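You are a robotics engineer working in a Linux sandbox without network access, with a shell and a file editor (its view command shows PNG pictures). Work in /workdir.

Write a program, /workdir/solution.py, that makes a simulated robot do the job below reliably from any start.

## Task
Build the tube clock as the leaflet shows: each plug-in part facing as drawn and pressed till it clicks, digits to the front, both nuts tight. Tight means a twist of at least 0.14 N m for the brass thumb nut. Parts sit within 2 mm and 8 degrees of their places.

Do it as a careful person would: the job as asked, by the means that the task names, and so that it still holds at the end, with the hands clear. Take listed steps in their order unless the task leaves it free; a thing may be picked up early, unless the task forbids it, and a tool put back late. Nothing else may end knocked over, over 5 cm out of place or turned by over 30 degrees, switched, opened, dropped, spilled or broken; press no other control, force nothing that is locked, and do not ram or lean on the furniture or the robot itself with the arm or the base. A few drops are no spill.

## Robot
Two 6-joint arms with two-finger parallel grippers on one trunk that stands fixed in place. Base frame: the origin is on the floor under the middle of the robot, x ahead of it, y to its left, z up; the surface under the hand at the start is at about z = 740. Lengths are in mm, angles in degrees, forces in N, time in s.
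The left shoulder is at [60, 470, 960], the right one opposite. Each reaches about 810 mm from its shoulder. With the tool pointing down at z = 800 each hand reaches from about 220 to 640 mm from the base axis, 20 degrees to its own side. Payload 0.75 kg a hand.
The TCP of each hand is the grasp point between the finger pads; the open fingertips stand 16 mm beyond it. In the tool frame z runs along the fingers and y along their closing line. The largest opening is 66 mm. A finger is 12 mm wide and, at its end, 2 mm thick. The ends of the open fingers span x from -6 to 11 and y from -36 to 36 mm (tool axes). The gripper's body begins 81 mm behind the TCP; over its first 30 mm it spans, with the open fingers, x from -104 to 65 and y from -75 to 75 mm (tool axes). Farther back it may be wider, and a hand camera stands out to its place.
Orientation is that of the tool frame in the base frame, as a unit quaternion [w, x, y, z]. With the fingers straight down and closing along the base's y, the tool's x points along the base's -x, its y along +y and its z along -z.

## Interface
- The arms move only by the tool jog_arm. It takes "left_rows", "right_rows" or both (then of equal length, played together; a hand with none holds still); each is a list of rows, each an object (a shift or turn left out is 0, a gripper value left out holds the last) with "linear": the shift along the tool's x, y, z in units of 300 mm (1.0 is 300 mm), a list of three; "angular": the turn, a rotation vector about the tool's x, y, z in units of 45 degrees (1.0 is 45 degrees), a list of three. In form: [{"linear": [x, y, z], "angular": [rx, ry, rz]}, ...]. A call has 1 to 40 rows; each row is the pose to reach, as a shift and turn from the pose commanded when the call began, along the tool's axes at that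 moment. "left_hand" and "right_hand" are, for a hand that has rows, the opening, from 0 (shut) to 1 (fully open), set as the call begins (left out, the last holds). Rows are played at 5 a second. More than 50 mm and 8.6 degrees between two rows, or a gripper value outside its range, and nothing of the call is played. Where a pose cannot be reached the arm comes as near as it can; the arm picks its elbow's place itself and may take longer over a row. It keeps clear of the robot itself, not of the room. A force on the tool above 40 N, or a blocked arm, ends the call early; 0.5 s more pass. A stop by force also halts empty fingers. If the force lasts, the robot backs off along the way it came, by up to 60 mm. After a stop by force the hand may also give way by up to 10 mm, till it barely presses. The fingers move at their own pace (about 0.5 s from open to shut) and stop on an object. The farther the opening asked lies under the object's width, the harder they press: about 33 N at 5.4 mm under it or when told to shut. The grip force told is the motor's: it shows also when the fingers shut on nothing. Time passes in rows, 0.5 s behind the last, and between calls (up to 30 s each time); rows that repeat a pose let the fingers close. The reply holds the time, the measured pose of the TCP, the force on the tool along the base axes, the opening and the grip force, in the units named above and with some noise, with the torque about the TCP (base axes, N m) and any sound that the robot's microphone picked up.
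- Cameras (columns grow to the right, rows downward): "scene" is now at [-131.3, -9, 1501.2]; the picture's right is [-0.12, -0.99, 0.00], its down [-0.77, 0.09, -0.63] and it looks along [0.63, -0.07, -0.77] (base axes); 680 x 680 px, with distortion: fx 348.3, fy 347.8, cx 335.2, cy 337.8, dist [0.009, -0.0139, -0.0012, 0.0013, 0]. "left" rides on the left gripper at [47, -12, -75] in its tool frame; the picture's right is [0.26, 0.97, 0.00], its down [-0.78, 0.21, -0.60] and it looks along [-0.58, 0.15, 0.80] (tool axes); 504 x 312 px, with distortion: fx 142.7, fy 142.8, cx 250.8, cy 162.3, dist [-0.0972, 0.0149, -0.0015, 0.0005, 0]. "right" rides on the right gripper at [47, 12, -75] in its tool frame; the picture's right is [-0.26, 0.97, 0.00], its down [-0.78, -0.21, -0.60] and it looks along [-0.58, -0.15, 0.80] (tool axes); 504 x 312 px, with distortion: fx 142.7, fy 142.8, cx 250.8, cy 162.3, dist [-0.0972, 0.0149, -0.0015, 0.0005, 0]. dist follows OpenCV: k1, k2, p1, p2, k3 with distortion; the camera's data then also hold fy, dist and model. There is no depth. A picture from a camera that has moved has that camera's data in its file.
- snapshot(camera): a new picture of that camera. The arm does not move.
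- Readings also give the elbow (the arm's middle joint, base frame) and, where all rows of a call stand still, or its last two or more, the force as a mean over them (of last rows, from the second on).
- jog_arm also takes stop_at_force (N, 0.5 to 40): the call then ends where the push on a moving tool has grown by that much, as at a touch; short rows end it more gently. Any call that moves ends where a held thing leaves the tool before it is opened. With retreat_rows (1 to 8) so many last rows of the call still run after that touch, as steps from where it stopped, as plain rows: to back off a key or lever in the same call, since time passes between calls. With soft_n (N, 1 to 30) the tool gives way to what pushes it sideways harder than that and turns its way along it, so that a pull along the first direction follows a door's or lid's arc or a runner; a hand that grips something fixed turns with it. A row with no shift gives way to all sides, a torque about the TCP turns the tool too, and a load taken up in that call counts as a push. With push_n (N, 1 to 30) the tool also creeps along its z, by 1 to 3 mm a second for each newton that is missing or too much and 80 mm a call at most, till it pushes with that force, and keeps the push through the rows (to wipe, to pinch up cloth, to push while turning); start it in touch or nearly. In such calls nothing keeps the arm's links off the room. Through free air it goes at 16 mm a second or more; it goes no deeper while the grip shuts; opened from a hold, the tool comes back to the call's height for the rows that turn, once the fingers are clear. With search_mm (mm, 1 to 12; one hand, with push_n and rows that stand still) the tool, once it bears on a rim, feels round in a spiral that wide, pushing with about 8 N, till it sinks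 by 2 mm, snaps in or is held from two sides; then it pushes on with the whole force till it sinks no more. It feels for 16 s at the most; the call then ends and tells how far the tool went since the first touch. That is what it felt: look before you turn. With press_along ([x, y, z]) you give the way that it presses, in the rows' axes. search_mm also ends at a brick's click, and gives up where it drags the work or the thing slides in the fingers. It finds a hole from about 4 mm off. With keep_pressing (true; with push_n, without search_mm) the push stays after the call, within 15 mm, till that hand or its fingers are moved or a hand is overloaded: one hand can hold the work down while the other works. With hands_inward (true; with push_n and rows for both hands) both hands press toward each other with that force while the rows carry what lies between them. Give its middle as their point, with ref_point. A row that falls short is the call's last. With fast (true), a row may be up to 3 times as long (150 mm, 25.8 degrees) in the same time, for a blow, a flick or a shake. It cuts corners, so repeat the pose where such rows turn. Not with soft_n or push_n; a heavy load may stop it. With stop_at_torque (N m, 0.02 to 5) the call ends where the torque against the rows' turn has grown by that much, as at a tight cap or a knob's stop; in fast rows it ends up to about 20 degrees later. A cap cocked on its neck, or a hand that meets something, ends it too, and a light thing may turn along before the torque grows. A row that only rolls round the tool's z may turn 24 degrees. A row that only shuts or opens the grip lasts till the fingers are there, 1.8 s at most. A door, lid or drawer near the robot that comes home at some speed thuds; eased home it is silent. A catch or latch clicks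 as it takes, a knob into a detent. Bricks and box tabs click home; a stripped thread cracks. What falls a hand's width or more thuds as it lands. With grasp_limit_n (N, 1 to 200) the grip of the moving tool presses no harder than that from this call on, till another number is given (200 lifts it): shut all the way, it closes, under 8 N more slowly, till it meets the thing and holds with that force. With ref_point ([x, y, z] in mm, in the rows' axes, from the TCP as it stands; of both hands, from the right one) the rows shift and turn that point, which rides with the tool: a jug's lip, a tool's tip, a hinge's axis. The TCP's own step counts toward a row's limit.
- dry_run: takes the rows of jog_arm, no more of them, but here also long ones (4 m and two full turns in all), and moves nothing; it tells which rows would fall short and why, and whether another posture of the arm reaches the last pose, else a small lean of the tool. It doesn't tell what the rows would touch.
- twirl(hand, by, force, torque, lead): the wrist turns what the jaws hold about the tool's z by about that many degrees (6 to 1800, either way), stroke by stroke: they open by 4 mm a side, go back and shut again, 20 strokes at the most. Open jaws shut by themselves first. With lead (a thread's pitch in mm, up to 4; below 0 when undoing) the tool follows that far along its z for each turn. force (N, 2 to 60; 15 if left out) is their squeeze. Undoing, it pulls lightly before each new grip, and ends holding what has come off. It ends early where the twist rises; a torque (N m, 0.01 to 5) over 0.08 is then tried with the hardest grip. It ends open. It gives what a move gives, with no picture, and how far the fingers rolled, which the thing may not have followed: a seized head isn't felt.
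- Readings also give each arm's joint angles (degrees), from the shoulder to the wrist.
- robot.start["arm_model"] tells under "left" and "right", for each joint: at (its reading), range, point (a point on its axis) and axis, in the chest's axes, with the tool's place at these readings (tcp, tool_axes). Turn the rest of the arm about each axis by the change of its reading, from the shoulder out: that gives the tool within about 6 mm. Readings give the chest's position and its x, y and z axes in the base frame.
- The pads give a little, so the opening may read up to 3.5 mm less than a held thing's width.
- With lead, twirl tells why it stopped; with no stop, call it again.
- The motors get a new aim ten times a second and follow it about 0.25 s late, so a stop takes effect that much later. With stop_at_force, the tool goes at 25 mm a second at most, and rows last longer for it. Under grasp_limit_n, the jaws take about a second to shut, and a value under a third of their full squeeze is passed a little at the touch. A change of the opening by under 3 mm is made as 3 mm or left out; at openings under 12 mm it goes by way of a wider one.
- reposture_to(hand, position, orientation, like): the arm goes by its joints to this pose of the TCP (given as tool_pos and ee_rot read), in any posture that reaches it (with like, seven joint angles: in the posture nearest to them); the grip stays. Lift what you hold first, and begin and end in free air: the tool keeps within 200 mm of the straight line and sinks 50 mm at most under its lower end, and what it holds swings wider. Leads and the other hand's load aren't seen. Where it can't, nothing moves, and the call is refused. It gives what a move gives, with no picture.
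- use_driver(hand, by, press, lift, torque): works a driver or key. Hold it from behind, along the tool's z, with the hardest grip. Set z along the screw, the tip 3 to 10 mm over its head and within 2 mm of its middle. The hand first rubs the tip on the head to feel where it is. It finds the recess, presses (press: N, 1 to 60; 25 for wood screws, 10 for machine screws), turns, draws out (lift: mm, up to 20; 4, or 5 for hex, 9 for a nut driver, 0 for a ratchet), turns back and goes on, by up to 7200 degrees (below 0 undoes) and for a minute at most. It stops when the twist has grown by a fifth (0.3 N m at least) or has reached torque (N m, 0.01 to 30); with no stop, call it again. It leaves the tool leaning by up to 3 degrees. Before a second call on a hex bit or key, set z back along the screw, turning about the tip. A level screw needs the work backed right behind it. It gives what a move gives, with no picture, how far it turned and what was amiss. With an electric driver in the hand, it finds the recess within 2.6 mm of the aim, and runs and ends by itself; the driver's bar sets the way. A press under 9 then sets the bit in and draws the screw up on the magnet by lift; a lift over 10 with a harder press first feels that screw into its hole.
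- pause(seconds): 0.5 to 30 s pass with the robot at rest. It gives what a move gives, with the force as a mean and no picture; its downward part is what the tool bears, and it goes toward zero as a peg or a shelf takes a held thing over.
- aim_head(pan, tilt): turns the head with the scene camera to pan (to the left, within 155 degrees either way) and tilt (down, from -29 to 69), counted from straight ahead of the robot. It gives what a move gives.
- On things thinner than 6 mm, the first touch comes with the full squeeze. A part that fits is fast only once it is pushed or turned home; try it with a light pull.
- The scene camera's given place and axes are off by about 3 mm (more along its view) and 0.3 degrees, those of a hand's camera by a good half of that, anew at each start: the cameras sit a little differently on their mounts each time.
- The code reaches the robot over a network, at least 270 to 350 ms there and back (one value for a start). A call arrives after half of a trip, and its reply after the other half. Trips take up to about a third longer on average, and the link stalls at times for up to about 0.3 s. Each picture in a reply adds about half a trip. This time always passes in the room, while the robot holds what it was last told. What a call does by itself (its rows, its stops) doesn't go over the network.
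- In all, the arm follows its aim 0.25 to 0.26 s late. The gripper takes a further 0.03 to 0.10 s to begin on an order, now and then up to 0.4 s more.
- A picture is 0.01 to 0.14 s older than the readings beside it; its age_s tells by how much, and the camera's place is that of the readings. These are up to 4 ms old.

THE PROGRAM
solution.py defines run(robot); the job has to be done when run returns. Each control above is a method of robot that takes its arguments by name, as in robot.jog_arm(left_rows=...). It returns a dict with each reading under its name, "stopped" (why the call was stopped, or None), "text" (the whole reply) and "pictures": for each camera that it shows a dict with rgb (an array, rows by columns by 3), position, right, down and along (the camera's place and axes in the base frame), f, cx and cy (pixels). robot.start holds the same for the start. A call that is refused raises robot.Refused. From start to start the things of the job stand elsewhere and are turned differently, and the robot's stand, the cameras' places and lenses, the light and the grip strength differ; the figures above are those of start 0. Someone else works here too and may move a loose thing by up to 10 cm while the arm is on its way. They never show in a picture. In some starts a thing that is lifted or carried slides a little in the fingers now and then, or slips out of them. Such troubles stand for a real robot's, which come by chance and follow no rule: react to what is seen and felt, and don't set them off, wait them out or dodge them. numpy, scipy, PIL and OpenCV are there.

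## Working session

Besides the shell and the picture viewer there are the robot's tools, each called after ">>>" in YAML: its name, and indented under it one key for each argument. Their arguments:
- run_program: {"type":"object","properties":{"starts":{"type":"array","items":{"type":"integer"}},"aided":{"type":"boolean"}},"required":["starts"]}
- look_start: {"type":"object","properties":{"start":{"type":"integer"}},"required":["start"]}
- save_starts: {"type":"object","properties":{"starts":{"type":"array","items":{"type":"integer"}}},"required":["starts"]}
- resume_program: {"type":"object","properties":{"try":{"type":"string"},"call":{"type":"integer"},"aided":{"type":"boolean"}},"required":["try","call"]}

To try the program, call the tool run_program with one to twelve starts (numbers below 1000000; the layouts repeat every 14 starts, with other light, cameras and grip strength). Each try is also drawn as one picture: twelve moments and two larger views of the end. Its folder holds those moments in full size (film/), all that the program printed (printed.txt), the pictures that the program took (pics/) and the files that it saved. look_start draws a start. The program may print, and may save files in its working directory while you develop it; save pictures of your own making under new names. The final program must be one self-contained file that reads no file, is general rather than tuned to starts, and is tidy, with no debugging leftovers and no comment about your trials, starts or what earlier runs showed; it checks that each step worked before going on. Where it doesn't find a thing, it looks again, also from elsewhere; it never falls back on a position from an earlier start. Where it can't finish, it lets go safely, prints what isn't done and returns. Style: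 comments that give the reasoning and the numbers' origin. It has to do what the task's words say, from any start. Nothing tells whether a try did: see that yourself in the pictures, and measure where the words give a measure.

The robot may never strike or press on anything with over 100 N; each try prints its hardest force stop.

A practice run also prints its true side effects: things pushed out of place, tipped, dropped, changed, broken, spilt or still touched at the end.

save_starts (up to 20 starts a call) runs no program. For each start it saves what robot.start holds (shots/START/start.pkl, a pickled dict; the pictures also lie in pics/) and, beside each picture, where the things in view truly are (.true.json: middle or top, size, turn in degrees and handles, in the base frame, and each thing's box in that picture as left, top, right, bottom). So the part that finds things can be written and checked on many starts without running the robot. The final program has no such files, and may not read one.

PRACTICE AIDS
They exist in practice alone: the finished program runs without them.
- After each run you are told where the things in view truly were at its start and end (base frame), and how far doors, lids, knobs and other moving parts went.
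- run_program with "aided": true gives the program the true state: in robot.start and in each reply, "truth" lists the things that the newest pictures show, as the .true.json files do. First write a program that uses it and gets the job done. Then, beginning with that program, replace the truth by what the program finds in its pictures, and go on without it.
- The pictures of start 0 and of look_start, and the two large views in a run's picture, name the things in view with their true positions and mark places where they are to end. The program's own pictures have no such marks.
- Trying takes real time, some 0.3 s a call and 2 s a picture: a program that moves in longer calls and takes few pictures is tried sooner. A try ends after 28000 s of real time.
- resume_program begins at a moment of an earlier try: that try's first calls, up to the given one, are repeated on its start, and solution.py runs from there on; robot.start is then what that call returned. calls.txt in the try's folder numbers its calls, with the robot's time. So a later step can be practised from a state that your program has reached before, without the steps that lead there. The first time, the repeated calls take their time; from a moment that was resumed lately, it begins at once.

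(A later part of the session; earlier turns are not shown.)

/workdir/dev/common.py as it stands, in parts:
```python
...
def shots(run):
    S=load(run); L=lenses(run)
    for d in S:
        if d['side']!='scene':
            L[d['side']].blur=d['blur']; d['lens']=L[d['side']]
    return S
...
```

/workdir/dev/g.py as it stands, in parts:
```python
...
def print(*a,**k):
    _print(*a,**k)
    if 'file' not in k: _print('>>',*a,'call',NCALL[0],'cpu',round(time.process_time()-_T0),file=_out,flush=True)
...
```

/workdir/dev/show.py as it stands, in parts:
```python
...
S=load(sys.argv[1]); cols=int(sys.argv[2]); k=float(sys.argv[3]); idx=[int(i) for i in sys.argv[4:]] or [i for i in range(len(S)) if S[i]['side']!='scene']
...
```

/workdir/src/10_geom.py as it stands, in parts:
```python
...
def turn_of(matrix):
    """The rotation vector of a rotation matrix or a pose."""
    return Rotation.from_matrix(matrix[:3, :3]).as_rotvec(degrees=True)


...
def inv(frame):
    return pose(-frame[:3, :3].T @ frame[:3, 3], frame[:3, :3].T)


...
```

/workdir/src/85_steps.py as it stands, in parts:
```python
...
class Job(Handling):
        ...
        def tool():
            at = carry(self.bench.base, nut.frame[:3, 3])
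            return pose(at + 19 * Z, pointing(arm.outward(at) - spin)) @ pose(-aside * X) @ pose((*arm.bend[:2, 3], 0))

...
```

```bash
cd /workdir && cat src/80_job.py
```

```text
# ----------------------------------------------------------------------------
# Handling: looking closely, taking, carrying and letting go.
# ----------------------------------------------------------------------------

# Where the base is built on: across the robot, digits toward it, near enough for both arms to reach all of it.
WORK_PLACE = (300.0, -20.0, -90.0)
# Views for calibration as (distance, spin, lean, toward); between them they work every joint.
VIEWS = [(230, 0, 0, 0), (190, 60, 0, 0), (180, 100, 25, 100), (170, 0, 30, 0), (180, -100, 25, -100),
         (170, -40, 25, 70), (170, 40, 25, -70)]


class Handling:
    def __init__(self, robot):
        self.link = Link(robot)
        self.arms = [Arm(self.link, side) for side in ("left", "right")]
        self.bench = Bench(self.link)
        self.anchors = []

    def other(self, arm):
        return self.arms[arm is self.arms[0]]

    def ready(self):
        return [arm for arm in self.arms if len(arm.views) >= 4]

    def go(self, arm, target):
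        """Moves a hand and its load through free air."""
        if not self.other(arm).parked and self.other(arm).held is None:
            self.park(self.other(arm))
        self.fly(arm, target)

    def fly(self, arm, target):
        thing = arm.held
        load = None if thing is None else carry(arm.hold, thing.cloud())
        reply = travel(arm, target, [] if self.bench.base is None else self.bench.boxes(thing), load)
        self.check_hold(arm)
        if reply["stopped"]:
            raise Trouble(f"the {arm.side} arm was stopped: {reply['stopped']}")

    def park(self, arm):
        """Puts a hand beside the bench, out of the other's way and out of the head camera's view."""
        if not arm.parked:
            self.fly(arm, pose((300, np.sign(arm.shoulder[1]) * 430, 960), pointing(0)))
            arm.parked = True

    def survey(self):
        for arm in self.arms:
            self.park(arm)
        self.bench.survey(self.bench.picture())

    def learn_arm(self, arm, views):
        """Looks at the base from several sides, to learn how far the arm's readings are off."""
        bench = self.bench
        arm.grip(WIDEST)
        for distance, spin, lean, toward in views:
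            for farther in range(0, 121, 20):
                tool = view_pose(arm, carry(bench.base, 15 * Z), distance + farther, spin, lean, toward)
                # Before calibration the hand may be 20 mm from where it is read.
                if tool is not None and room_around(carry(tool, hand_points(WIDEST)), bench.boxes()) > 35:
                    break
            else:
                continue
            self.go(arm, tool)
            shot = arm.look()
            match = fit(shot, BASE, slide(shot, BASE, bench.base, 30, 1.5)[1], (10, 10, 10, 5, 5, 5), (3, 1.5, 0.7, 0), rounds=5)
            if match.score < 0.75:
                continue
            if not arm.views:
                find_blur(shot, BASE, match.frame)
            arm.views.append((arm.joints.copy(), inv(shot.camera) @ match.frame, match.sure, len(self.anchors) - 1))
            arm.mount = find_mount(arm.lens, arm.brightest, arm.told_mount)
            places = calibrate(self.arms, self.anchors)
            bench.base = level(*places[-1, :2], TABLE, places[-1, 2])

    def learn_arms(self, *lessons):
        """Calibrates on the base where the head camera has just seen it, and then that camera on the arms."""
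        bench, seen = self.bench, self.bench.base
        self.anchors.append((*seen[:2, 3], yaw_of(seen)))
        for arm, views in lessons:
            self.learn_arm(arm, views)
        bench.mend(bench.base[:3, 3] - seen[:3, 3])

    def see_base(self, arm, shot):
        """Measures the base in a hand's picture."""
        bench, model = self.bench, self.bench.clock()
        if arm.held is not None:
            shot = shot.without(shot.cover(arm.held.kind.solids, arm.tool @ arm.hold))
        other = self.other(arm)
        if other.held is not None:
            shot = shot.without(grow(finger_mask(shot.lens, inv(other.tool) @ shot.camera, other.opening), 2))
        known = upright(bench.base, TABLE)
        match = fit(shot, model, bench.base, (4, 4, 1.5, 0.5, 0.5, 3), (3, 1.2, 0), known)
        if match.score < 0.62:
            known = max((slide(shot, model, known @ level(0, 0, 0, yaw), 40, 1.5) for yaw in (0, 7, -7)), key=first_of)[1]
            match = max(match, fit(shot, model, known, (10, 10, 1.5, 0.5, 0.5, 8), (3, 1.5, 0.7, 0)), key=score_of)
        if match.score < 0.5 or match.shown < 0.1:
            raise Trouble("the base is not where it was")
        bench.base = match.frame

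    def see_loose(self, arm, thing, span):
        """Measures a thing that lies within span of where it was last seen."""
        kind, shot, height = thing.kind, arm.look(), thing.frame[2, 3]
        starts = [thing.frame]
        if kind.name == "base":
            self.see_base(arm, shot)
            thing.frame = upright(self.bench.base, TABLE)
            return
        if kind.name == "tube":
            shot = self.only_tube(shot, thing)
        elif kind.large:
            starts.append(slide(shot, kind.sketch, thing.frame, span, 1.5)[1])
        else:
            reach = span * shot.lens.focus[0] / norm(thing.frame[:3, 3] - shot.camera[:3, 3])
            turns = kind.turns if span > 10 else [0]
            starts = [max((spot(shot, kind.solids, thing.frame @ level(0, 0, 0, yaw), reach) for yaw in turns), key=first_of)[1]]
        solids = TUBE if kind.name == "tube" else kind.solids
        doubt = (4, 4, 2, 0.3, 0.3, 8) if kind.large else (4, 4, *ON_TABLE, 0.01 if kind.round or kind.name == "tube" else 8)
        match = max((fit(shot, solids, start, doubt, (2, 1, 0)) for start in starts), key=score_of)
        if match.score < 0.65 or match.shown < 0.3:
            self.bench.decoys.append(thing)
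            raise Trouble(f"the {kind.name} is not where it was")
        thing.frame = upright(match.frame, match.frame[2, 3] if kind.large else height)

    def only_tube(self, shot, tube):
        """Hides the other tubes from a picture, as far as they do not stand behind this one."""
        def distance(thing):
            return apart(thing.frame, shot.camera)

        own = shot.cover([Solid((0, 0, 7), 11, 55, "glass")], tube.frame, 0)
        for thing in self.bench.loose:
            if thing.kind is tube.kind and thing is not tube:
                cover = shot.cover([Solid((0, 0, 9.5), 11, 66, "glass")], thing.frame, 1)
                shot = shot.without(cover if distance(thing) < distance(tube) else cover & ~own)
        return shot

    def see_gripped(self, arm):
        """Measures a thing that the pads have closed on, while it still stands and its height is known."""
        shot, kind = arm.look(), arm.held.kind
        doubt = (1.5, 1.5, 0.2, 0.3, 0.3, 0.01 if kind.round else 2)
        match = fit(shot, TUBE if kind.name == "tube" else kind.solids, arm.tool @ arm.hold, doubt, (2, 1, 0))
        if match.score > 0.6:
            arm.hold = inv(arm.tool) @ match.frame
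        arm.taken, arm.pushed = arm.hold, False

    def see_held(self, arm, shot):
        """Measures how the held thing sits in the fingers.

        The pads fix it across them.  By its weight it slides down or swings; after a push it may be anywhere along them.
        """
        kind = arm.held.kind
        doubt = (1.5, 1.5, 2, 2, 5, 1.5) if kind.large else (1.5 if arm.pushed else 0.4, 0.3, 2, 0.5, 3, 0.5)
        match = fit(Shot(shot.image, shot.lens, arm.mount, shot.hidden), TUBE if kind.name == "tube" else kind.solids,
                    arm.hold, doubt, (2, 1, 0), arm.taken)
        middles = [shot.lens.pixels(carry(inv(arm.mount) @ hold, Z * kind.size[-1] / 2)) for hold in (match.frame, arm.taken)]
        if match.score > 0.55:
            # Against the busy board a small part is only good to a pixel, so less than that is no slide.
            arm.hold = match.frame if kind.large or norm(np.subtract(*middles)) > 1.0 else arm.taken
        return match.score

    def check_hold(self, arm):
        """No part is under 5 mm wide, and the pads give by 3.5 mm at most."""
        if arm.held is not None and arm.opening < 1.5:
            name, arm.held = arm.held.kind.name, None
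            raise Trouble(f"the {name} is no longer in the hand")

    def feel_table(self, arm, thing, grip):
        """Lets the open fingertips down on the table beside a part.

        Far from the base the arm's height is some 3 mm off, and the pictures' error lies along their line of sight.
        """
        tool, sight = thing.frame @ grip.tool, thing.frame[:3, 3] - (arm.tool @ arm.mount)[:3, 3]
        arm.move(tool, shifted(tool, Z * (thing.frame[2, 3] - 6 - carry(tool, PAD)[:, 2].min())), pace=4, free=False)
        felt = carry(arm.tool, PAD)[:, 2].min()
        thing.frame = shifted(thing.frame, sight * np.clip(felt - thing.frame[2, 3], -5, 3) / sight[2])

    def take(self, thing, goals, rough=False):
        """Takes a thing with a grip that serves for one of the goals.  Gives the arm and that goal, or None."""
        for _ in range(3):
            choice = plan(self.ready(), thing, goals, self.bench.boxes(thing), rough)
            if choice is None:
                return None
            arm, grip, goal = choice
            planned = thing.frame
            arm.grip(grip.opening)
            self.go(arm, thing.frame @ grip.tool @ pose(-50 * Z))
            self.see_loose(arm, thing, 30)
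            near = thing.frame @ grip.tool
            if abs(gap(thing.frame, planned)[5]) < 12 and arm.leeway(near) > 0 and room_cost(
                    near, grip.opening, self.bench.boxes(thing), 0) < np.inf:
                break
        else:
            raise Trouble(f"no steady view of the {thing.kind.name}")
        # The last look is taken with the fingertips just above the thing.
        above = 6 + thing.kind.size[-1] - carry(grip.tool, 17 * Z)[2]
        arm.move(thing.frame @ grip.tool @ pose(-above / -grip.tool[2, 2] * Z), pace=10)
        self.see_loose(arm, thing, 8)
        arm.settle(thing.frame @ grip.tool @ pose(-above / -grip.tool[2, 2] * Z), 1.2, 2)
        if thing.kind.name in TIP_HEIGHTS and thing.frame[2, 3] < TABLE + 4 and thing.kind.name != "tube":
            self.feel_table(arm, thing, grip)
        arm.move(thing.frame @ grip.tool, pace=4, free=False)
        arm.settle(thing.frame @ grip.tool, 0.9, 3, height=1.5)
        arm.grip(0)
        # The pads give by 3.5 mm at most.
        if not -4.5 < arm.opening - grip.width < 2:
            self.let_go(arm, grip.opening - arm.opening)
            raise Trouble(f"the {thing.kind.name} is not square between the fingers")
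        arm.held, arm.hold = thing, inv(arm.tool) @ thing.frame
        # The pads have drawn the thing to their middle.
        arm.hold[1, 3] = inv(grip.tool)[1, 3]
        if thing in self.bench.loose:
            self.bench.loose.remove(thing)
        self.see_gripped(arm)
        arm.move(raised(arm, arm.tool, 15), pace=5, free=False)
        arm.move(raised(arm, arm.tool, 15), pace=8)
        self.check_hold(arm)
        return arm, goal

    def let_go(self, arm, gape=8):
        arm.ease()
        arm.grip(arm.opening + gape)
        arm.held = None
        arm.move(arm.tool @ pose(-14 * Z), pace=4, free=False)
        arm.move(arm.tool @ pose(-36 * Z), pace=12)

    def set_down(self, arm, goal):
        """Lowers the held thing on to a level place, 3 mm farther than it should go, and lets go."""
        thing = arm.held
        self.go(arm, shifted(goal @ inv(arm.hold), 18 * Z))
        arm.settle(shifted(goal @ inv(arm.hold), 14 * Z), 1.0, 2)
        self.check_hold(arm)
        arm.move(shifted(goal @ inv(arm.hold), -3 * Z), pace=3, free=False)
        thing.frame = upright(arm.tool @ arm.hold, goal[2, 3])
        self.let_go(arm, 14)
        if thing.kind.name == "base":
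            self.bench.base = thing.frame
        else:
            self.bench.loose.append(thing)

    def free_places(self, thing, avoid):
        """Goals on the open table, with room for the fingers round them and within easy reach."""
        bench = self.bench
        boxes = bench.boxes(thing) + [(avoid, (130, 55, 20))] + [(pose(place), (12, 10)) for place in bench.clutter]
        places = [np.array([x, y, TABLE]) for x in range(290, 521, 25) for y in range(-375, 376, 25)]
        places = [place for place in places if room_around(place[None] + 5 * Z, boxes) > 38
                  and min(norm((place - arm.shoulder)[:2]) for arm in self.ready()) < 540]
        places.sort(key=lambda place: norm(place - thing.frame[:3, 3]))
        return [(0.01 * norm(place - thing.frame[:3, 3]), level(*place, yaw)) for place in places[:6] for yaw in ALL_ROUND[::2]]

    def spare_places(self, thing, avoid):
        if thing.kind.name != "tube":
            return self.free_places(thing, avoid)
        holes = [self.bench.rack @ level(x, y, 5) for x, y in HOLES]
        return [(0.02 * min(apart(hole, pose(arm.shoulder)) for arm in self.arms), hole @ level(0, 0, 0, yaw))
                for hole in holes for yaw in ALL_ROUND if all(apart(hole, other.frame) > 15 for other in self.bench.loose)]

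    def shift(self, thing, avoid):
        """Takes a part to a free place where it is easy to get at."""
        taken = self.take(thing, self.spare_places(thing, avoid), rough=True)
        if taken is None:
            raise Trouble(f"the {thing.kind.name} is out of reach")
        self.set_down(*taken)
```

```bash
cd /workdir && cat src/85_steps.py src/90_run.py; cat dev/common.py dev/show.py dev/pl.sh
```

```text
# ----------------------------------------------------------------------------
# The job.
# ----------------------------------------------------------------------------


class Job(Handling):
    def prepare(self):
        """Calibrates the arms and brings the base to where both can work on it."""
        bench = self.bench
        self.survey()
        first = min(self.arms, key=lambda arm: apart(bench.base, pose(arm.shoulder)))
        self.learn_arms((first, VIEWS))
        self.place_base()
        self.survey()
        self.learn_arms((first, VIEWS[3:6]), (self.other(first), VIEWS))

    def place_base(self):
        bench = self.bench

        def in_the_way(place):
            return [thing for thing in bench.loose
                    if room_around(carry(thing.frame, thing.cloud()), [(place, (110, 35, 50))]) < 18]

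        def cost(place):
            off = gap(place, level(*WORK_PLACE[:2], TABLE, WORK_PLACE[2]))
            return 0.2 * abs(off[0]) + 0.15 * abs(off[1]) + 0.2 * abs(off[5]) + 12 * len(in_the_way(place))

        x, y, yaw = WORK_PLACE
        place = min((level(x + dx, y + dy, TABLE, yaw + turned) for dx in range(0, 61, 15) for dy in range(-40, 61, 20)
                     for turned in (0, -10, 10)), key=cost)
        for thing in in_the_way(place):
            self.shift(thing, place)
        taken = self.take(Thing(KINDS["base"], upright(bench.base, TABLE)), [(0, place)])
        if taken is None:
            raise Trouble("the base is out of reach")
        self.see_held(taken[0], taken[0].look())
        self.set_down(*taken)

    def fetch(self, name):
        """Takes up a part of this kind.  Gives the arm and the part's pose on the base."""
        bench = self.bench
        things = bench.of_kind(name)
        if not things:
            bench.decoys.clear()
            raise Trouble(f"no {name} is in sight")
        # The near row of tubes goes first, as it hides the far one.
        thing = min(things, key=lambda thing: thing.frame[0, 3])
        for _ in range(3):
            if name == "tube":
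                self.face_tube(thing)
            base = upright(bench.base, TABLE)
            taken = self.take(thing, [(self.seat_cost(name, seat), base @ seat @ level(0, 0, 0, yaw))
                                      for seat in bench.wanted(name) for yaw in (ALL_ROUND if thing.kind.round else [0])])
            if taken is not None:
                return taken[0], inv(base) @ taken[1]
            self.shift(thing, base)
        raise Trouble(f"no grip for the {name}")

    def seat_cost(self, name, seat):
        """A tube's seat beside another tube suits few grips, so it is filled as soon as one does."""
        beside = any(thing.kind.name == "tube" and apart(thing.frame, seat) < 30 for thing in self.bench.mounted)
        return 4.0 if name == "tube" and not beside else 0.0

    def face_tube(self, tube):
        """Measures which way a tube faces, from its stripe and its digit.  Views from the front tell it best."""
        bench, shots = self.bench, []
        arm = min(self.arms, key=lambda arm: apart(tube.frame, pose(arm.shoulder)))
        arm.grip(WIDEST)
        for aside in (0, 18, -18):
            heading = yaw_of(tube.frame) + 90 + aside if shots else 0
            for turned, distance in ((turned, distance) for turned in (0, -15, 15, -30, 30) for distance in range(130, 200, 8)):
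                axes = pointing(heading + turned, 30)
                sight = np.array([-0.3, -np.sign(arm.mount[1, 3]) * 0.08, 0.95]) * distance
                tool = pose(carry(tube.frame, 25 * Z) - axes @ (sight + arm.mount[:3, 3]), axes)
                if arm.leeway(tool) > 2 and room_around(carry(tool, hand_points(WIDEST)), bench.boxes()) > 10:
                    break
            else:
                continue
            self.go(arm, tool)
            shot = arm.look()
            self.see_rack(shot)
            shot = self.only_tube(shot, tube)
            if not shots:
                tube.frame = max((fit(shot, TUBE, tube.frame @ level(0, 0, 0, yaw), (1, 1, *ON_TABLE, 8), (0.5,), rounds=2, judged=0.5)
                                  for yaw in range(0, 360, 15)), key=score_of).frame
            match = fit(shot, TUBE, tube.frame, (1, 1, *ON_TABLE, 15), (1, 0, 0))
            if match.score < 0.5:
                raise Trouble("a tube is not where it was")
            shots.append((yaw_of(match.frame), 1 / np.linalg.inv(match.sure)[5, 5]))
            yaws, weights = np.array(shots).T
            tube.frame = level(*match.frame[:2, 3], tube.frame[2, 3], yaws[0] + np.average(wrap(yaws - yaws[0]), weights=weights))
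        if not shots:
            raise Trouble("no view of a tube")

    def see_rack(self, shot):
        """Measures the rack in a hand's picture; its tubes go with it."""
        bench = self.bench
        model = bench.stock()
        match = fit(shot, model, slide(shot, model, bench.rack, 10, 1.5)[1], (6, 6, 2, 0.4, 0.4, 3), (2, 1, 0))
        if match.score < 0.5:
            raise Trouble("the rack is not where it was")
        bench.move_rack(upright(match.frame, match.frame[2, 3]))

    def relative(self, arm, seat):
        """How far the held part is from its seat, along the base's axes."""
        return gap(inv(self.bench.base) @ arm.tool @ arm.hold, seat)

    def over_seat(self, arm, seat, height):
        """The tool's pose that has the held part's foot at that height over its seat."""
        return self.bench.base @ pose((*seat[:2, 3], height), seat) @ inv(arm.hold)

    def see_both(self, arm):
        shot = arm.look()
        self.see_held(arm, shot)
        self.see_base(arm, shot)

    def line_up(self, arm, seat, height):
        """Brings the held part 3 mm above a height over its seat, seeing it and the base in the same pictures."""
        if norm(self.relative(arm, seat)[:2]) > 10:
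            self.go(arm, self.over_seat(arm, seat, height + 25))
        else:
            arm.ease()
            arm.move(shifted(arm.tool, Z * (height + 10 - seat[2, 3] - self.relative(arm, seat)[2])), pace=4, free=False)
        for above in (8, 3):
            self.check_hold(arm)
            self.see_both(arm)
            arm.move(self.over_seat(arm, seat, height + above), pace=6)
        arm.settle(self.over_seat(arm, seat, height + 3), 0.5, 4)
        self.check_hold(arm)

    def push_home(self, arm, at, forces):
        """Presses harder and harder till the click."""
        for force in forces:
            if "snap" in self.link.heard:
                break
            arm.press(-Z * force, at)
        return "snap" in self.link.heard

    def foot(self, arm):
        """How high the held part is over the table; the plate's height is taken at the stud that holds it up most."""
        holes = [(side * STUD_X, STUD_Y, 0) for side in (1, -1)] if arm.held.kind.large else [(0, 0, 0)]
        return carry(inv(self.bench.base) @ arm.tool @ arm.hold, holes)[:, 2].max()

    def enter(self, arm, seat, mouth, feeling=False):
        """Takes the held part into an opening at that height.  Tells whether it went in.

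        An order to go on down slides a part that stands on the rim outward by 0.4 of the way, so the step is short.
        """
        kind = arm.held.kind
        self.line_up(arm, seat, mouth)
        arm.move(self.over_seat(arm, seat, mouth - (2.5 if kind.name in PLUGS else 4)), pace=2, free=False)
        arm.pushed = True
        if kind.name in PLUGS:
            # The sockets have 0.5 mm of play and rub.  More than 5 N would tip a part that stands on the rim.
            arm.press(-5 * Z, (3, 0, 13))
        if kind.large:
            self.see_both(arm)
        self.check_hold(arm)
        before = self.foot(arm)
        if feeling or (before > mouth - 1.7 and not kind.large):
            arm.play([arm.order] * 3, push_n=4, search_mm=3.5, press_along=(arm.tool[:3, :3].T @ -Z).tolist())
            self.check_hold(arm)
            sunk = before - self.foot(arm)
            arm.ease()
            self.see_both(arm)
            if sunk > 1.7:
                return True
        return self.foot(arm) < mouth - 1.7

    def plug_in(self, arm, seat):
        """Sets a module or a tube into its socket and presses it till it clicks."""
        kind = arm.held.kind
        self.link.heard = ""
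        for attempt in range(4):
            inside = self.enter(arm, seat, RIM if kind.name in PLUGS else PLATE_SEAT + 3, attempt % 2)
            if not inside and norm(self.relative(arm, seat)[:2]) > 1.2 and "snap" not in self.link.heard:
                continue
            if kind.name == "tube":
                arm.move(self.over_seat(arm, seat, RIM - 1), pace=4, free=False)
            if not self.push_home(arm, (3, 0, 13), (9, 16)):
                # On a rim, a harder push would only tip the part in the fingers.
                arm.ease()
                self.see_both(arm)
                if norm(self.relative(arm, seat)[:2]) > (1.5 if kind.name in PLUGS else 2.5):
                    continue
                if carry(inv(self.bench.base) @ arm.tool, PAD)[:, 2].min() < RIM + 1:
                    self.let_go(arm)
                    return self.press_on_top(arm, kind, seat)
                if not self.push_home(arm, (3, 0, 13), (21, 27)):
                    continue
            return self.let_go(arm)
        raise Trouble(f"the {kind.name} does not click home")

    def press_on_top(self, arm, kind, seat):
        """Presses on a module that the fingers could not follow into its socket."""
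        arm.grip(0)
        self.see_base(arm, arm.look())
        axes = (inv(self.bench.base) @ arm.tool)[:3, :3]
        tool = self.bench.base @ seat @ Grip((0, 0), axes, kind.size[-1], kind.size[-1] + 3, 0, 0, 0).tool
        arm.move(shifted(tool, 8 * Z), pace=10)
        arm.settle(shifted(tool, 6 * Z), 0.8, 3)
        arm.move(shifted(tool, -2 * Z), pace=3, free=False)
        clicked = self.push_home(arm, (4, 0, 17), (8, 15, 21, 28))
        arm.ease()
        arm.move(arm.tool @ pose(-40 * Z), pace=8, free=False)
        if not clicked:
            raise Trouble(f"the {kind.name} does not click home")

    def slip_on(self, arm, seat):
        """Lets a sleeve, the plate or a nut down over the studs."""
        kind = arm.held.kind
        rest = NUT_LOOSE if kind.name == "nut" else seat[2, 3]
        for attempt in range(4):
            if self.enter(arm, seat, STUD, attempt > 1):
                arm.move(self.over_seat(arm, seat, rest - 1), pace=4, free=False)
                self.check_hold(arm)
                self.see_both(arm)
                if self.foot(arm) < max(rest + 2.2, STUD - 6) and norm(self.relative(arm, seat)[:2]) < 3:
                    return self.let_go(arm, 16)
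        raise Trouble(f"the {kind.name} does not go over its stud")

    def see_mounted(self, arm, thing):
        """Measures a part on the base.  Gives the fit's score and the part's pose there."""
        shot, kind = arm.look(), thing.kind
        self.see_base(arm, shot)
        shot = Shot(shot.image, shot.lens, inv(self.bench.base) @ shot.camera, shot.hidden)
        match = fit(shot, kind.solids, thing.frame, (2, 2, 2, 1, 1, 0.01 if kind.round else 4), (1.5, 0.7, 0))
        return match.score, match.frame

    def mount(self, name):
        arm, seat = self.fetch(name)
        thing = arm.held
        if name in PLUGS or name == "tube":
            self.plug_in(arm, seat)
        else:
            self.slip_on(arm, seat)
        thing.frame = pose((*seat[:2, 3], NUT_LOOSE if name == "nut" else seat[2, 3]))
        self.bench.mounted.append(thing)
        self.see_mounted(arm, thing)
        print(f"{name}: in place")

    def nut_arm(self, nut):
        return min(self.arms, key=lambda arm: apart(self.bench.base @ nut.frame, pose(arm.shoulder)))

    def grip_nut(self, nut, spin, aside=0.0):
        """Grips a nut from straight above at a spin of the wrist, so many mm off the wrist's axis."""
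        arm = self.nut_arm(nut)

        def tool():
            at = carry(self.bench.base, nut.frame[:3, 3])
            return pose(at + 19 * Z, pointing(arm.outward(at) - spin)) @ pose(-aside * X) @ pose((*arm.bend[:2, 3], 0))

        if norm(gap(arm.tool, tool())[:3]) > 20:
            arm.grip(34)
            self.go(arm, shifted(tool(), 22 * Z))
        else:
            arm.move(shifted(tool(), 4 * Z))
        self.see_base(arm, arm.look())
        arm.move(tool(), pace=4, free=False)
        arm.settle(tool(), 0.8, 2)
        arm.grip(0)
        if abs(arm.opening - 19.5) > 2.5:
            raise Trouble("the nut is not between the fingers")
        return arm

    def run_down(self, nut):
        """Turns a nut down by strokes of the wrist till it meets the plate.  A stroke fills one call's 40 rows."""
        for _ in range(12):
            arm = self.grip_nut(nut, -150)
            stroke = [arm.joints + angle * np.eye(6)[5] for angle in np.arange(1, 40) * 7.7]
            nut.snug = bool(arm.follow(stroke, hold=0, free=False, stop_at_torque=0.06)["stopped"])
            arm.ease()
            arm.grip(34)
            # The thread's pitch is 0.75 mm.
            nut.frame[2, 3] = max(nut.frame[2, 3] - 0.75 * (arm.joints[5] - stroke[0][5]) / 360, NUT_SEAT)
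            if nut.snug:
                return arm.move(arm.tool @ pose(-40 * Z), pace=8)
        raise Trouble("the nut does not come down")

    def tighten(self, nut, far_nut):
        """Tightens a nut while the other hand holds the base by the other one; the base alone turns at 0.16 N m."""
        bench = self.bench
        helper, arm = self.nut_arm(far_nut), self.nut_arm(nut)
        heading = heading_of((bench.base @ nut.frame - bench.base @ far_nut.frame)[:3, 3])
        grip = Grip((0, 0), pointing(heading, 35), 2.5, 13, 21, 14, 0)
        helper.grip(grip.opening)
        self.go(helper, pose((bench.base @ far_nut.frame)[:3, 3]) @ grip.tool @ pose(-25 * Z))
        self.see_base(helper, helper.look())
        tool = pose((bench.base @ far_nut.frame)[:3, 3]) @ grip.tool
        helper.move(tool, pace=4, free=False)
        helper.settle(tool, 0.8, 2)
        helper.grip(0)
        helper.held, helper.hold = far_nut, inv(grip.tool)
        # The hand's short side, the camera's, faces the other hand as far as the wrist's range allows.
        self.grip_nut(nut, np.clip(wrap(arm.outward((bench.base @ nut.frame)[:3, 3]) - heading) - 40, -165, 85), 1.5)
        twists = []
        while len(twists) < 16 and sum(twists[-2:]) < 2 * 0.25:
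            arm.play([arm.order + 5 * np.eye(6)[5]] * 4)
            twists.append(arm.torque[2])
        self.let_go(arm, 14)
        self.let_go(helper, 14)
        reached = np.convolve(twists, (0.5, 0.5)).max()
        nut.snug, nut.tight = reached > 0.11, reached > 0.19
        if not nut.tight:
            raise Trouble("the nut slips in the fingers" if nut.snug else "the nut is not down yet")
        nut.frame[2, 3] = NUT_SEAT
        print(f"nut: tight at {reached:.2f} N m")

    def build(self):
        if len(self.ready()) < 2:
            self.prepare()
        for name, _ in STEPS:
            while self.bench.wanted(name):
                self.mount(name)
                # A nut is run down at once, as it lies loose on its stud.
                for nut in self.nuts(snug=False):
                    self.run_down(nut)
            if name == "nut":
                for nut in self.nuts(snug=False):
                    self.run_down(nut)
                nuts = self.nuts(snug=True)
                for nut, far_nut in (nuts, nuts[::-1]):
                    if not nut.tight:
                        self.tighten(nut, far_nut)
        self.survey()

    def nuts(self, snug):
        return [thing for thing in self.bench.mounted if thing.kind.name == "nut" and thing.snug == snug]


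def recover(job):
    """Gets the hands empty and clear, and takes stock anew."""
    for arm in job.arms:
        thing = arm.held
        if thing in job.bench.mounted:
            job.let_go(arm, 14)
        elif thing is not None:
            arm.ease()
            arm.move(raised(arm, arm.tool, 40), pace=6, free=False)
            job.check_hold(arm)
            job.set_down(arm, thing.frame)
        else:
            arm.ease()
            arm.grip(max(arm.opening, 30))
            arm.move(raised(arm, arm.tool, 40), pace=6, free=False)
    job.survey()


def finish(job):
    for attempt in range(10):
        try:
            if attempt:
                recover(job)
            job.build()
            return print("The clock is built.")
        except Trouble as trouble:
            print(f"Trying again: {trouble}.")
    print("The clock is not finished.")
import sys; sys.path.insert(0,'/workdir/dev')
from view import *
import glob,json,os
from scipy.spatial.transform import Rotation
for _f in sorted(glob.glob('/workdir/src/[0-9]*.py')): exec(compile(open(_f).read(),_f,'exec'))
np.set_printoptions(suppress=True,precision=2,linewidth=200)
def q2R(q): return Rotation.from_quat([q[1],q[2],q[3],q[0]]).as_matrix()
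def campose(p):
    u,_,v=np.linalg.svd(np.stack([p['right'],p['down'],p['along']],1)); return pose(p['position'],u@v)
def start(i): return pickle.load(open(f'/workdir/shots/{i}/start.pkl','rb'))
_S3=start(3); LENS={s:Lens(_S3['pictures'][s]) for s in ('left','right')}
def shot_of(d,lens=None):
    lens=lens or LENS[d['side']]
    return Shot(d['rgb'],lens,d['camera'],finger_mask(lens,d['mount'],d['opening']))
def crop(sh,p,r,size=240):
    c=sh.pixels(np.array(p,float)); k=size/(2*r*143/norm(np.array(p)-sh.camera[:3,3]))
    return cv2.warpAffine(sh.image,np.array([[k,0,size/2-k*c[0]],[0,k,size/2-k*c[1]]]),(size,size),flags=cv2.INTER_CUBIC)

def lenses(run):
    d=glob.glob(f'/workdir/runs/{run}*')[0]; L=pickle.load(open(d+'/lenses.pkl','rb')); out={}
    for k,v in L.items():
        if 'rgb' in v: out[k]=Lens(v)
        else: out[k]=Lens.__new__(Lens); out[k].__dict__.update(v)
    return out
def shots(run):
    S=load(run); L=lenses(run)
    for d in S:
        if d['side']!='scene':
            L[d['side']].blur=d['blur']; d['lens']=L[d['side']]
    return S
def shot_of(d,lens=None):
    lens=lens or d.get('lens') or LENS[d['side']]
    return Shot(d['rgb'],lens,d['camera'],finger_mask(lens,d['mount'],d['opening']))

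def state(run,call):
    d=glob.glob(f'/workdir/runs/{run}*')[0]; L=lenses(run); G=globals()
    class U(pickle.Unpickler):
        def find_class(self,m,n): return G[n] if m=='sol' else super().find_class(m,n)
        def persistent_load(self,i):
            if i[0]=='kind': return KINDS[i[1]]
            if i[0]=='robot': return None
            L[i[1]].blur=i[2]; return L[i[1]]
    return U(open(f'{d}/state{call}.pkl','rb')).load()
def states(run): return sorted(int(f.split('state')[-1][:-4]) for f in glob.glob(f'/workdir/runs/{run}*/state*.pkl'))
NAMES={'base':'clock base','plate':'gold cover plate','rack':'tube rack','chip':'controller chip','red module':'red power module','blue module':'blue timer module','buzzer':'round buzzer','sleeve':'black sleeve','nut':'brass thumb nut','tube':'digit tube'}
def true(d,name): return [t for t in d['truth'] or [] if t['name']==NAMES[name]]
def trio(m,k=3): return [up(m.image,k),up(m.drawn,k),up(128+3*m.error,k)]
from common import *
# usage: show.py run cols scale idx...   (crop round the fingertips; scale<=1.5 shows whole pictures)
S=load(sys.argv[1]); cols=int(sys.argv[2]); k=float(sys.argv[3]); idx=[int(i) for i in sys.argv[4:]] or [i for i in range(len(S)) if S[i]['side']!='scene']
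ims=[]
for i in idx:
    d=S[i]
    if d['side']=='scene' or k<=1.5: ims.append(up(d['rgb'],k)); continue
    c=LENS[d['side']].pixels(carry(inv(d['mount']),np.array([4.,0,18])))
    w,h=170,130; x0,y0=int(c[0]-w/2),int(c[1]-h*.55)
    ims.append(up(d['rgb'][y0:y0+h,x0:x0+w],k))
sheet(ims,cols,'/workdir/v/a.png',[f"{i} {S[i]['tag']}" for i in idx])
#!/bin/bash
# compact story of the plug steps
for d in "$@"; do echo "## $d"; awk '
/^== /{name=$2; on=(name=="chip"||name=="red"||name=="blue"||name=="buzzer"); if(on) printf "\n%s:",name}
on&&/^   table/{printf " dz%s",$3}
on&&/^   gripped/{for(i=1;i<=NF;i++) if($i=="tip") printf " tip%s",$(i+1)}
on&&/^  lined/{gsub(/[\[\]]/,""); printf " | L(%s,%s,%s)",$2,$3,$7}
on&&/^   press/{printf " p%d>%s",$2,$NF}
on&&/^   call/{printf " SEARCH%s%s%s",$(NF-2),$(NF-1),$NF}
on&&/HEARD/{printf " CLICK"}
on&&/^   held/&&/tilt/{if($NF>2) printf " t%s",$NF}
on&&/^>> Try/{printf " FAIL"}
END{print ""}' runs/$d/out.txt | grep -v ':$' | grep -v '^$' | cut -c1-330 | head -${N:-9}; done
```

```bash
cd /workdir && awk '/^== plate/{on=1} on' runs/033_start7/out.txt | cut -c1-230 | head -70; echo; awk '/^== plate/{on=1} on' runs/033_start9/out.txt | cut -c1-230 | head -70
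```

```text
== plate call 582
  plan plate [657.1 90.1] -98.79 left lean 34 roll 5 w 5 to [299.9 -41.6] leeway 1.34 22.82
   loose #114 plate 0.88 0.94 moved [0.4 -0.5 -0.2] err [-1.5 1.6 0.7] 0.0
   loose #115 plate 0.86 0.72 moved [-0.6 0.2 0.2] err [-2.1 1.8 0.7] 0.3
   gripped #116 0.84 moved [2.0 -0.8 -1.2 1.2 -0.0 2.0] tip -7.48 err [-2.1 3.0 0.4] -0.1 tilt 1
  took plate open 3.9 grip 27.0 hold [-6.2 0.3 18.7] call 597
   held #117 0.93 moved [-0.1 -0.2 0.1 0.9 -1.0 -0.3] err [-1.7 1.3 -0.1] -0.4 tilt 2
   base #117 0.84 1.0 moved [-0.3 -0.0 0.5 -0.2] err [-1.4 1.4 -0.0] -0.8
   held #118 0.87 moved [-0.0 0.1 -0.0 0.3 -0.1 -0.1] err [-1.8 0.9 -0.7] 0.3
   base #118 0.83 0.88 moved [-0.1 -0.3 0.1 -0.1] err [-1.5 1.0 0.1] -0.9
  lined [3.5 1.0 6.6 0.2 -0.7 0.1]
   held #119 0.86 moved [0.0 0.1 -0.1 -0.3 0.0 0.1] err [-2.4 0.8 -0.6] -0.3
   base #119 0.84 0.81 moved [0.1 -0.1 0.1 -0.1] err [-1.4 1.0 0.1] -0.9
  enter False foot -0.33 [2.1 1.2 0.6 0.2 -0.4] err [-2.4 0.8 -0.6] -0.3
   held #120 0.89 moved [-0.0 -0.1 0.1 0.3 0.0 -0.1] err [-2.0 1.8 -0.4] -0.3
   base #120 0.84 0.89 moved [0.0 0.2 0.0 0.1] err [-1.4 1.2 0.2] -0.9
   held #121 0.88 moved [-0.0 -0.0 0.0 0.2 -0.0 -0.2] err [-1.7 1.6 -0.7] 0.3
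   base #121 0.84 0.88 moved [0.0 -0.0 0.0 -0.0] err [-1.4 1.2 0.2] -0.9
  lined [-0.2 -0.4 3.1 -0.0 -0.0 -0.1]
   held #122 0.85 moved [0.1 0.2 -0.0 -0.1 0.2 -0.1] err [-2.1 1.5 -0.5] 0.2
   base #122 0.84 0.79 moved [-0.1 0.2 -0.1 -0.0] err [-1.4 1.3 0.1] -0.9
  enter False foot -0.86 [0.8 0.3 0.0 0.1 0.1] err [-2.1 1.5 -0.5] 0.2
   held #123 0.8 moved [0.0 -0.2 0.0 0.2 0.1 -0.1] err [-1.6 1.4 -0.8] 0.2 tilt 1
   base #123 0.82 0.96 moved [0.0 -0.2 -0.1 0.0] err [-1.4 1.1 -0.0] -0.9
   held #124 0.87 moved [-0.0 -0.0 -0.0 0.2 -0.1 -0.1] err [-1.6 1.5 -0.5] 0.1
   base #124 0.83 0.89 moved [0.0 0.0 0.1 -0.0] err [-1.4 1.2 0.1] -0.9
  lined [0.2 -0.0 3.4 0.1 -0.1 0.1]
   held #125 0.86 moved [-0.0 0.1 -0.0 -0.1 0.0 0.1] err [-2.0 0.8 -0.4] -0.3
   base #125 0.85 0.81 moved [0.2 -0.1 0.3 -0.0] err [-1.2 1.0 0.4] -0.9
   call 632 None  [0.7, -1.5, -4.0]
   held #126 0.88 moved [-2.5 -0.1 -4.2 -1.8 -14.8 1.0] err [-2.0 1.2 -0.7] 0.2 tilt 16
   base #126 0.79 0.75 moved [-0.1 0.1 -0.3 0.0] err [-1.3 1.1 0.1] -0.9
  enter True foot 0.72 [4.8 0.8 16.0 0.3 -0.9] err [-2.0 1.2 -0.7] 0.2 tilt 16
   held #127 0.85 moved [-1.4 -0.4 -9.0 -0.1 -31.1 1.1] err [-2.0 1.5 -0.4] -0.3 tilt 30
   base #127 0.71 0.3 moved [0.2 -0.1 0.3 0.3] err [-1.3 1.1 0.4] -0.6
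   held #128 0.94 moved [-0.1 0.3 0.5 1.7 2.2 -0.7] err [-1.8 1.4 -1.1] 0.0 tilt 1
   base #128 0.76 0.13 moved [0.2 -0.3 -0.2 0.1] err [-1.0 0.8 0.2] -0.5
   held #129 0.95 moved [0.1 0.0 -0.2 0.1 -0.4 -0.0] err [-2.2 1.7 -0.8] 0.3 tilt 2
   base #129 0.84 0.24 moved [0.0 0.8 -0.2 -0.0] err [-0.8 1.6 -0.1] -0.5
  lined [0.8 0.3 1.6 0.0 -0.0 -0.0]
   held #130 0.94 moved [-0.0 0.1 0.2 -0.2 0.8 -0.1] err [-2.1 1.9 -1.4] 0.5 tilt 1
   base #130 0.83 0.23 moved [-0.3 -0.4 0.2 -0.0] err [-1.2 1.2 0.2] -0.5
   call 648 stopped in row 3 (left hand): it sank and bears again, or is held from two sides; the comm  [-2.3, 3.9, -3.7]
   held #131 0.94 moved [-0.1 0.0 -0.6 0.3 -1.3 0.1] err [-1.8 1.2 -1.0] 0.3 tilt 2
   base #131 0.84 0.23 moved [0.5 -1.5 0.1 0.5] err [-1.7 1.7 0.3] -0.1
  enter True foot -5.62 [0.6 0.1 0.9 -0.9 0.3] err [-1.8 1.2 -1.0] 0.3 tilt 2
   held #132 0.94 moved [-0.1 0.0 0.3 0.7 0.7 -0.3] err [-1.5 1.0 -0.7] -0.2 tilt 2
   base #132 0.75 0.27 moved [0.6 -4.6 0.2 0.1] err [-1.1 2.2 0.5] -0.0
>> Trying again: the plate does not go over its stud. call 652 cpu 194
== recover call 652 last shot #132 last score 0.75
 line 2078, in main  line 1953, in finish  line 1913, in build  line 1835, in mount  line 1819, in slip_on
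  File "solution.py", line 1366, in go   File "solution.py", line 1371, in fly   File "solution.py", line 1038, in travel   File "solution.py", line 911, in move   File "solution.py", line 895, in line TypeError: 'NoneType' object

== plate call 438
  plan plate [589.6 49.9] -90.89 left lean 30 roll 0 w 5 to [280.4 -10.7] leeway 1.34 25.55
   loose #92 plate 0.83 0.66 moved [0.2 -0.7 -0.1] err [-1.2 2.2 -1.3] -0.0
   loose #93 plate 0.83 0.67 moved [-0.3 0.5 0.0] err [-1.4 2.6 -1.5] 0.0
   gripped #94 0.83 moved [0.0 -0.1 -0.2 -0.1 -0.0 -0.2] tip -6.02 err [-1.4 2.4 -1.5] 0.2
  took plate open 3.8 grip 26.2 hold [-8.0 -0.1 20.5] call 454
   held #95 0.94 moved [0.2 -0.1 -0.3 0.2 0.0 -0.0] err [-1.2 1.6 -0.8] -0.4 tilt 1
   base #95 0.88 1.0 moved [-0.6 -0.1 -0.2 -0.1] err [-0.2 2.2 -0.1] -0.2
   held #96 0.87 moved [0.0 0.0 0.0 0.1 0.0 0.0] err [-0.7 2.3 -0.8] 0.3
   base #96 0.86 0.82 moved [0.1 0.2 0.1 -0.0] err [-0.1 2.4 0.0] -0.2
  lined [1.0 0.5 2.4 -0.1 -0.2 0.1]
   held #97 0.81 moved [0.1 0.0 0.0 1.3 0.2 -0.9] err [-0.7 1.7 -0.2] 0.2 tilt 2
   base #97 0.85 0.75 moved [-0.2 -0.3 0.2 -0.0] err [-0.3 2.1 0.3] -0.2
  enter False foot -0.71 [0.4 0.6 -0.1 -1.6 0.4] err [-0.7 1.7 -0.2] 0.2 tilt 2
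   held #98 0.85 moved [-0.0 -0.1 0.0 0.0 -0.1 -0.0] err [-1.4 1.9 -0.3] 0.2 tilt 2
   base #98 0.86 0.84 moved [0.1 0.1 -0.1 0.0] err [-0.3 2.1 0.1] -0.2
   held #99 0.85 moved [0.0 0.0 0.0 -0.0 0.0 0.1] err [-0.9 2.0 -0.7] 0.5
   base #99 0.86 0.83 moved [0.0 -0.1 -0.2 -0.0] err [-0.2 2.1 -0.1] -0.2
  lined [-1.4 -0.3 2.1 0.0 0.1 0.2]
   held #100 0.82 moved [0.1 0.0 0.0 0.0 0.2 0.0] err [-1.4 1.7 -0.6] -0.1
   base #100 0.86 0.73 moved [-0.1 0.1 0.2 -0.0] err [-0.3 2.2 0.2] -0.2
  enter True foot -4.75 [0.4 -0.2 -0.3 0.0 0.1] err [-1.4 1.7 -0.6] -0.1
   held #101 0.82 moved [-0.0 -0.0 -0.0 -0.1 -0.1 0.0] err [-1.3 2.0 -0.4] 0.1
   base #101 0.85 0.72 moved [0.2 0.2 -0.1 0.0] err [-0.1 2.3 0.1] -0.2
   held #102 0.87 moved [0.0 -0.0 0.0 -0.2 -0.0 0.1] err [-1.1 1.9 -0.1] 0.2
   base #102 0.83 0.92 moved [6.0 -2.2 0.1 0.7] err [-1.1 2.2 0.1] 0.4
   held #103 0.86 moved [-0.0 0.0 -0.0 -0.0 -0.1 0.1] err [-1.2 1.7 -0.2] 0.2
   base #103 0.85 0.94 moved [0.2 0.2 -0.3 -0.0] err [-0.9 2.4 -0.1] 0.4
  lined [1.9 0.7 5.6 0.1 -0.2 0.0]
   held #104 0.81 moved [0.0 0.1 0.1 -0.4 0.1 0.2] err [-0.9 1.6 -0.8] 0.5
   base #104 0.83 0.78 moved [-0.2 -0.3 0.2 -0.0] err [-1.2 2.1 0.0] 0.4
   call 492 None  [-5.3, 3.4, -3.8]
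   held #105 0.84 moved [-1.5 0.0 -2.3 -0.7 -7.9 0.1] err [-1.0 2.1 -0.8] -0.3 tilt 9
   base #105 0.83 0.76 moved [0.7 -0.7 -0.0 0.0] err [-0.4 2.4 0.0] 0.4
  enter True foot 1.22 [3.3 1.6 8.9 -0.2 0.3] err [-1.0 2.1 -0.8] -0.3 tilt 9
   held #106 0.83 moved [-1.1 -0.1 -2.8 -1.0 -8.3 0.6] err [-1.2 2.4 -0.9] 0.3 tilt 9
   base #106 0.82 0.71 moved [-0.3 0.0 -0.0 0.1] err [-0.7 2.5 0.0] 0.6
   held #107 0.84 moved [0.0 0.0 -0.1 0.2 -0.2 -0.1] err [-0.3 2.0 -0.3] 0.6
   base #107 0.92 0.75 moved [0.2 0.0 0.1 0.0] err [-0.5 2.5 0.1] 0.6
   held #108 0.76 moved [0.0 0.0 0.1 0.0 0.2 -0.1] err [-1.0 2.1 -0.1] 0.7
   base #108 0.84 0.65 moved [0.0 -0.1 0.2 0.0] err [-0.5 2.4 0.4] 0.6
  lined [0.4 -0.1 2.7 -0.0 -0.0 -0.2]
   held #109 0.88 moved [0.1 0.0 0.0 0.1 0.3 -0.0] err [-1.2 1.5 -0.8] 0.6
   base #109 0.79 0.53 moved [0.0 -0.1 0.0 0.0] err [-0.5 2.3 0.4] 0.6
   call 507 stopped in row 3 (left hand): it sank and bears again, or is held from two sides; the comm  [-0.9, 0.0, -5.7]
   held #110 0.86 moved [-0.7 -0.0 -2.5 -0.9 -8.0 0.3] err [-0.8 1.7 -0.2] -0.3 tilt 8
   base #110 0.82 0.45 moved [0.2 -2.4 0.0 0.1] err [-0.3 1.8 0.4] -0.3
  enter True foot -11.82 [-0.9 -0.1 8.1 -0.1 -0.0] err [-0.8 1.7 -0.2] -0.3 tilt 8
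   held #111 0.88 moved [0.1 0.0 0.1 1.0 0.7 -0.2] err [-0.3 1.9 -0.8] -0.2 tilt 1
   base #111 0.81 0.44 moved [-2.0 1.5 -0.0 -0.3] err [-0.3 2.4 0.4] 0.4
>> Trying again: the plate does not go over its stud. call 511 cpu 170
== recover call 511 last shot #111 last score 0.81
 line 2078, in main  line 1953, in finish  line 1913, in build  line 1835, in mount  line 1819, in slip_on
  File "solution.py", line 1366, in go   File "solution.py", line 1371, in fly   File "solution.py", line 1038, in travel   File "solution.py", line 911, in move   File "solution.py", line 895, in line TypeError: 'NoneType' object
```

```bash
cd /workdir/dev && export OMP_NUM_THREADS=1 && cat > p1.py <<'E'
from common import *
run=sys.argv[1]; S=shots(run)
for i in map(int,sys.argv[2:]):
    d=S[i]; tool=d['camera']@inv(d['mount'])
    P=[t for t in d['truth'] if 'plate' in t['name']]; B=[t for t in d['truth'] if 'base' in t['name']]
    rel=inv(d['base'])@tool@d['held'][1] if d['held'] else np.eye(4)
    print(i,d['call'],'rel',rel[:3,3],turn_of(rel),'true',[(t['centre'],t['foot_top_z'],t['yaw'],t.get('tilt')) for t in P+B])
E
python p1.py 033_start9 96 97 98 99 100 101 102 103 104 105 106 107 108 109 110 111; python p1.py 033_start7 118 119 121 122 124 125 126 127 130 131 132; python show.py 033_start9 2 1.5 97 100 101 111
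```

```text
96 458 rel [-0.09  0.5  54.75] [0.02 0.25 0.48] true [([281.0, -13.0, 797.0], [795.0, 799.0], -90.0, 0), ([280.0, -13.0, 764.0], [740.0, 789.0], -90.0, 0)]
97 465 rel [ 0.76  0.45 45.85] [ 0.12 -0.08  0.28] true [([281.0, -13.0, 788.0], [783.0, 792.0], -90.0, 2), ([280.0, -13.0, 764.0], [740.0, 789.0], -90.0, 0)]
98 468 rel [ 1.17  0.87 55.95] [-0.13 -1.63  0.34] true [([282.0, -14.0, 798.0], [793.0, 803.0], -90.0, 2), ([280.0, -13.0, 764.0], [740.0, 789.0], -90.0, 0)]
99 470 rel [ 1.11  0.36 55.71] [ 0.05 -0.09 -0.32] true [([281.0, -14.0, 798.0], [796.0, 800.0], -91.0, 0), ([280.0, -13.0, 764.0], [740.0, 789.0], -90.0, 0)]
100 477 rel [ 0.37 -0.17 44.5 ] [-0.1   0.05  0.11] true [([281.0, -13.0, 786.0], [785.0, 788.0], -90.0, 0), ([280.0, -13.0, 764.0], [740.0, 789.0], -90.0, 0)]
101 479 rel [ 0.14 -0.1  43.38] [-0.23 -0.05  0.3 ] true [([281.0, -13.0, 786.0], [784.0, 787.0], -90.0, 0), ([280.0, -13.0, 764.0], [740.0, 789.0], -90.0, 0)]
102 482 rel [ 0.35 13.94 57.92] [ 0.14 -0.31  1.41] true [([295.0, -13.0, 800.0], [798.0, 801.0], -89.0, 0), ([287.0, -15.0, 764.0], [740.0, 789.0], -90.0, 0)]
103 484 rel [-1.47  9.76 58.14] [ 0.23 -0.3   0.75] true [([297.0, -13.0, 800.0], [798.0, 802.0], -89.0, 0), ([287.0, -15.0, 764.0], [740.0, 789.0], -90.0, 0)]
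104 491 rel [ 2.9   1.91 48.42] [ 0.33 -0.43  0.1 ] true [([289.0, -17.0, 790.0], [789.0, 792.0], -90.0, 0), ([287.0, -15.0, 764.0], [740.0, 789.0], -90.0, 0)]
105 494 rel [ 4.08  2.35 46.39] [ 0.92 -0.84  0.12] true [([289.0, -19.0, 791.0], [785.0, 798.0], -89.0, 9), ([287.0, -16.0, 764.0], [740.0, 789.0], -90.0, 0)]
106 496 rel [10.07  5.37 45.59] [ 0.81 -1.11 -0.05] true [([293.0, -26.0, 791.0], [785.0, 797.0], -90.0, 9), ([287.0, -16.0, 764.0], [740.0, 789.0], -90.0, 0)]
107 499 rel [ 3.55  1.4  76.6 ] [ 0.08 -0.18 -0.05] true [([288.0, -19.0, 818.0], [816.0, 821.0], -90.0, 0), ([287.0, -16.0, 764.0], [740.0, 789.0], -90.0, 0)]
108 501 rel [-0.6   0.49 58.36] [-0.17  0.15  0.05] true [([288.0, -15.0, 800.0], [798.0, 802.0], -90.0, 0), ([287.0, -16.0, 764.0], [740.0, 789.0], -90.0, 0)]
109 506 rel [-0.16 -0.56 43.89] [-0.19  0.14  0.01] true [([287.0, -15.0, 786.0], [785.0, 788.0], -90.0, 0), ([287.0, -16.0, 764.0], [740.0, 789.0], -90.0, 0)]
110 509 rel [ 1.57 -0.07 33.76] [ 0.13 -0.97  0.05] true [([287.0, -17.0, 779.0], [773.0, 784.0], -89.0, 8), ([287.0, -18.0, 764.0], [740.0, 789.0], -89.0, 0)]
111 511 rel [-1.09 -1.84 43.37] [ 0.16 -0.39 -0.01] true [([285.0, -17.0, 786.0], [782.0, 790.0], -89.0, 1), ([285.0, -17.0, 764.0], [740.0, 789.0], -90.0, 0)]
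118 601 rel [ 2.38  2.61 55.31] [0.26 0.11 0.1 ] true [([304.0, -45.0, 797.0], [795.0, 800.0], -93.0, 0), ([301.0, -43.0, 764.0], [740.0, 789.0], -92.0, 0)]
119 608 rel [ 2.25  1.37 48.28] [ 0.54 -0.1  -0.49] true [([303.0, -45.0, 790.0], [789.0, 792.0], -93.0, 0), ([301.0, -43.0, 764.0], [740.0, 789.0], -92.0, 0)]
121 613 rel [ 0.45  0.71 56.68] [0.16 0.19 0.16] true [([302.0, -44.0, 799.0], [797.0, 801.0], -93.0, 0), ([301.0, -43.0, 764.0], [740.0, 789.0], -92.0, 0)]
122 620 rel [ 0.82  0.38 47.86] [ 0.05  0.15 -0.02] true [([302.0, -44.0, 790.0], [788.0, 792.0], -93.0, 0), ([301.0, -43.0, 764.0], [740.0, 789.0], -92.0, 0)]
124 625 rel [-0.43  0.77 57.5 ] [ 0.03  0.33 -0.  ] true [([302.0, -43.0, 799.0], [798.0, 801.0], -93.0, 0), ([301.0, -43.0, 764.0], [740.0, 789.0], -92.0, 0)]
125 631 rel [ 1.36  1.38 48.48] [ 0.41  0.08 -0.32] true [([303.0, -44.0, 790.0], [789.0, 792.0], -93.0, 0), ([301.0, -43.0, 764.0], [740.0, 789.0], -92.0, 0)]
126 634 rel [ 5.07  1.01 42.56] [ 1.14 -1.27 -1.95] true [([302.0, -48.0, 790.0], [780.0, 800.0], -94.0, 16), ([301.0, -43.0, 764.0], [740.0, 789.0], -92.0, 0)]
127 636 rel [  0.73 -10.65  30.71] [-0.48  0.17 -1.1 ] true [([289.0, -43.0, 782.0], [765.0, 798.0], -92.0, 30), ([301.0, -43.0, 764.0], [740.0, 789.0], -92.0, 0)]
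130 647 rel [-0.19 -0.48 44.88] [-0.04  0.25  0.03] true [([302.0, -43.0, 787.0], [785.0, 790.0], -93.0, 1), ([301.0, -43.0, 764.0], [740.0, 789.0], -92.0, 0)]
131 650 rel [ 2.02  0.44 41.27] [-0.21 -0.72  0.76] true [([302.0, -45.0, 784.0], [780.0, 789.0], -92.0, 2), ([302.0, -45.0, 764.0], [740.0, 789.0], -92.0, 0)]
132 652 rel [ 5.67  2.54 46.8 ] [ 0.71 -0.81  0.51] true [([304.0, -50.0, 789.0], [784.0, 794.0], -91.0, 2), ([302.0, -50.0, 764.0], [740.0, 789.0], -92.0, 0)]
```

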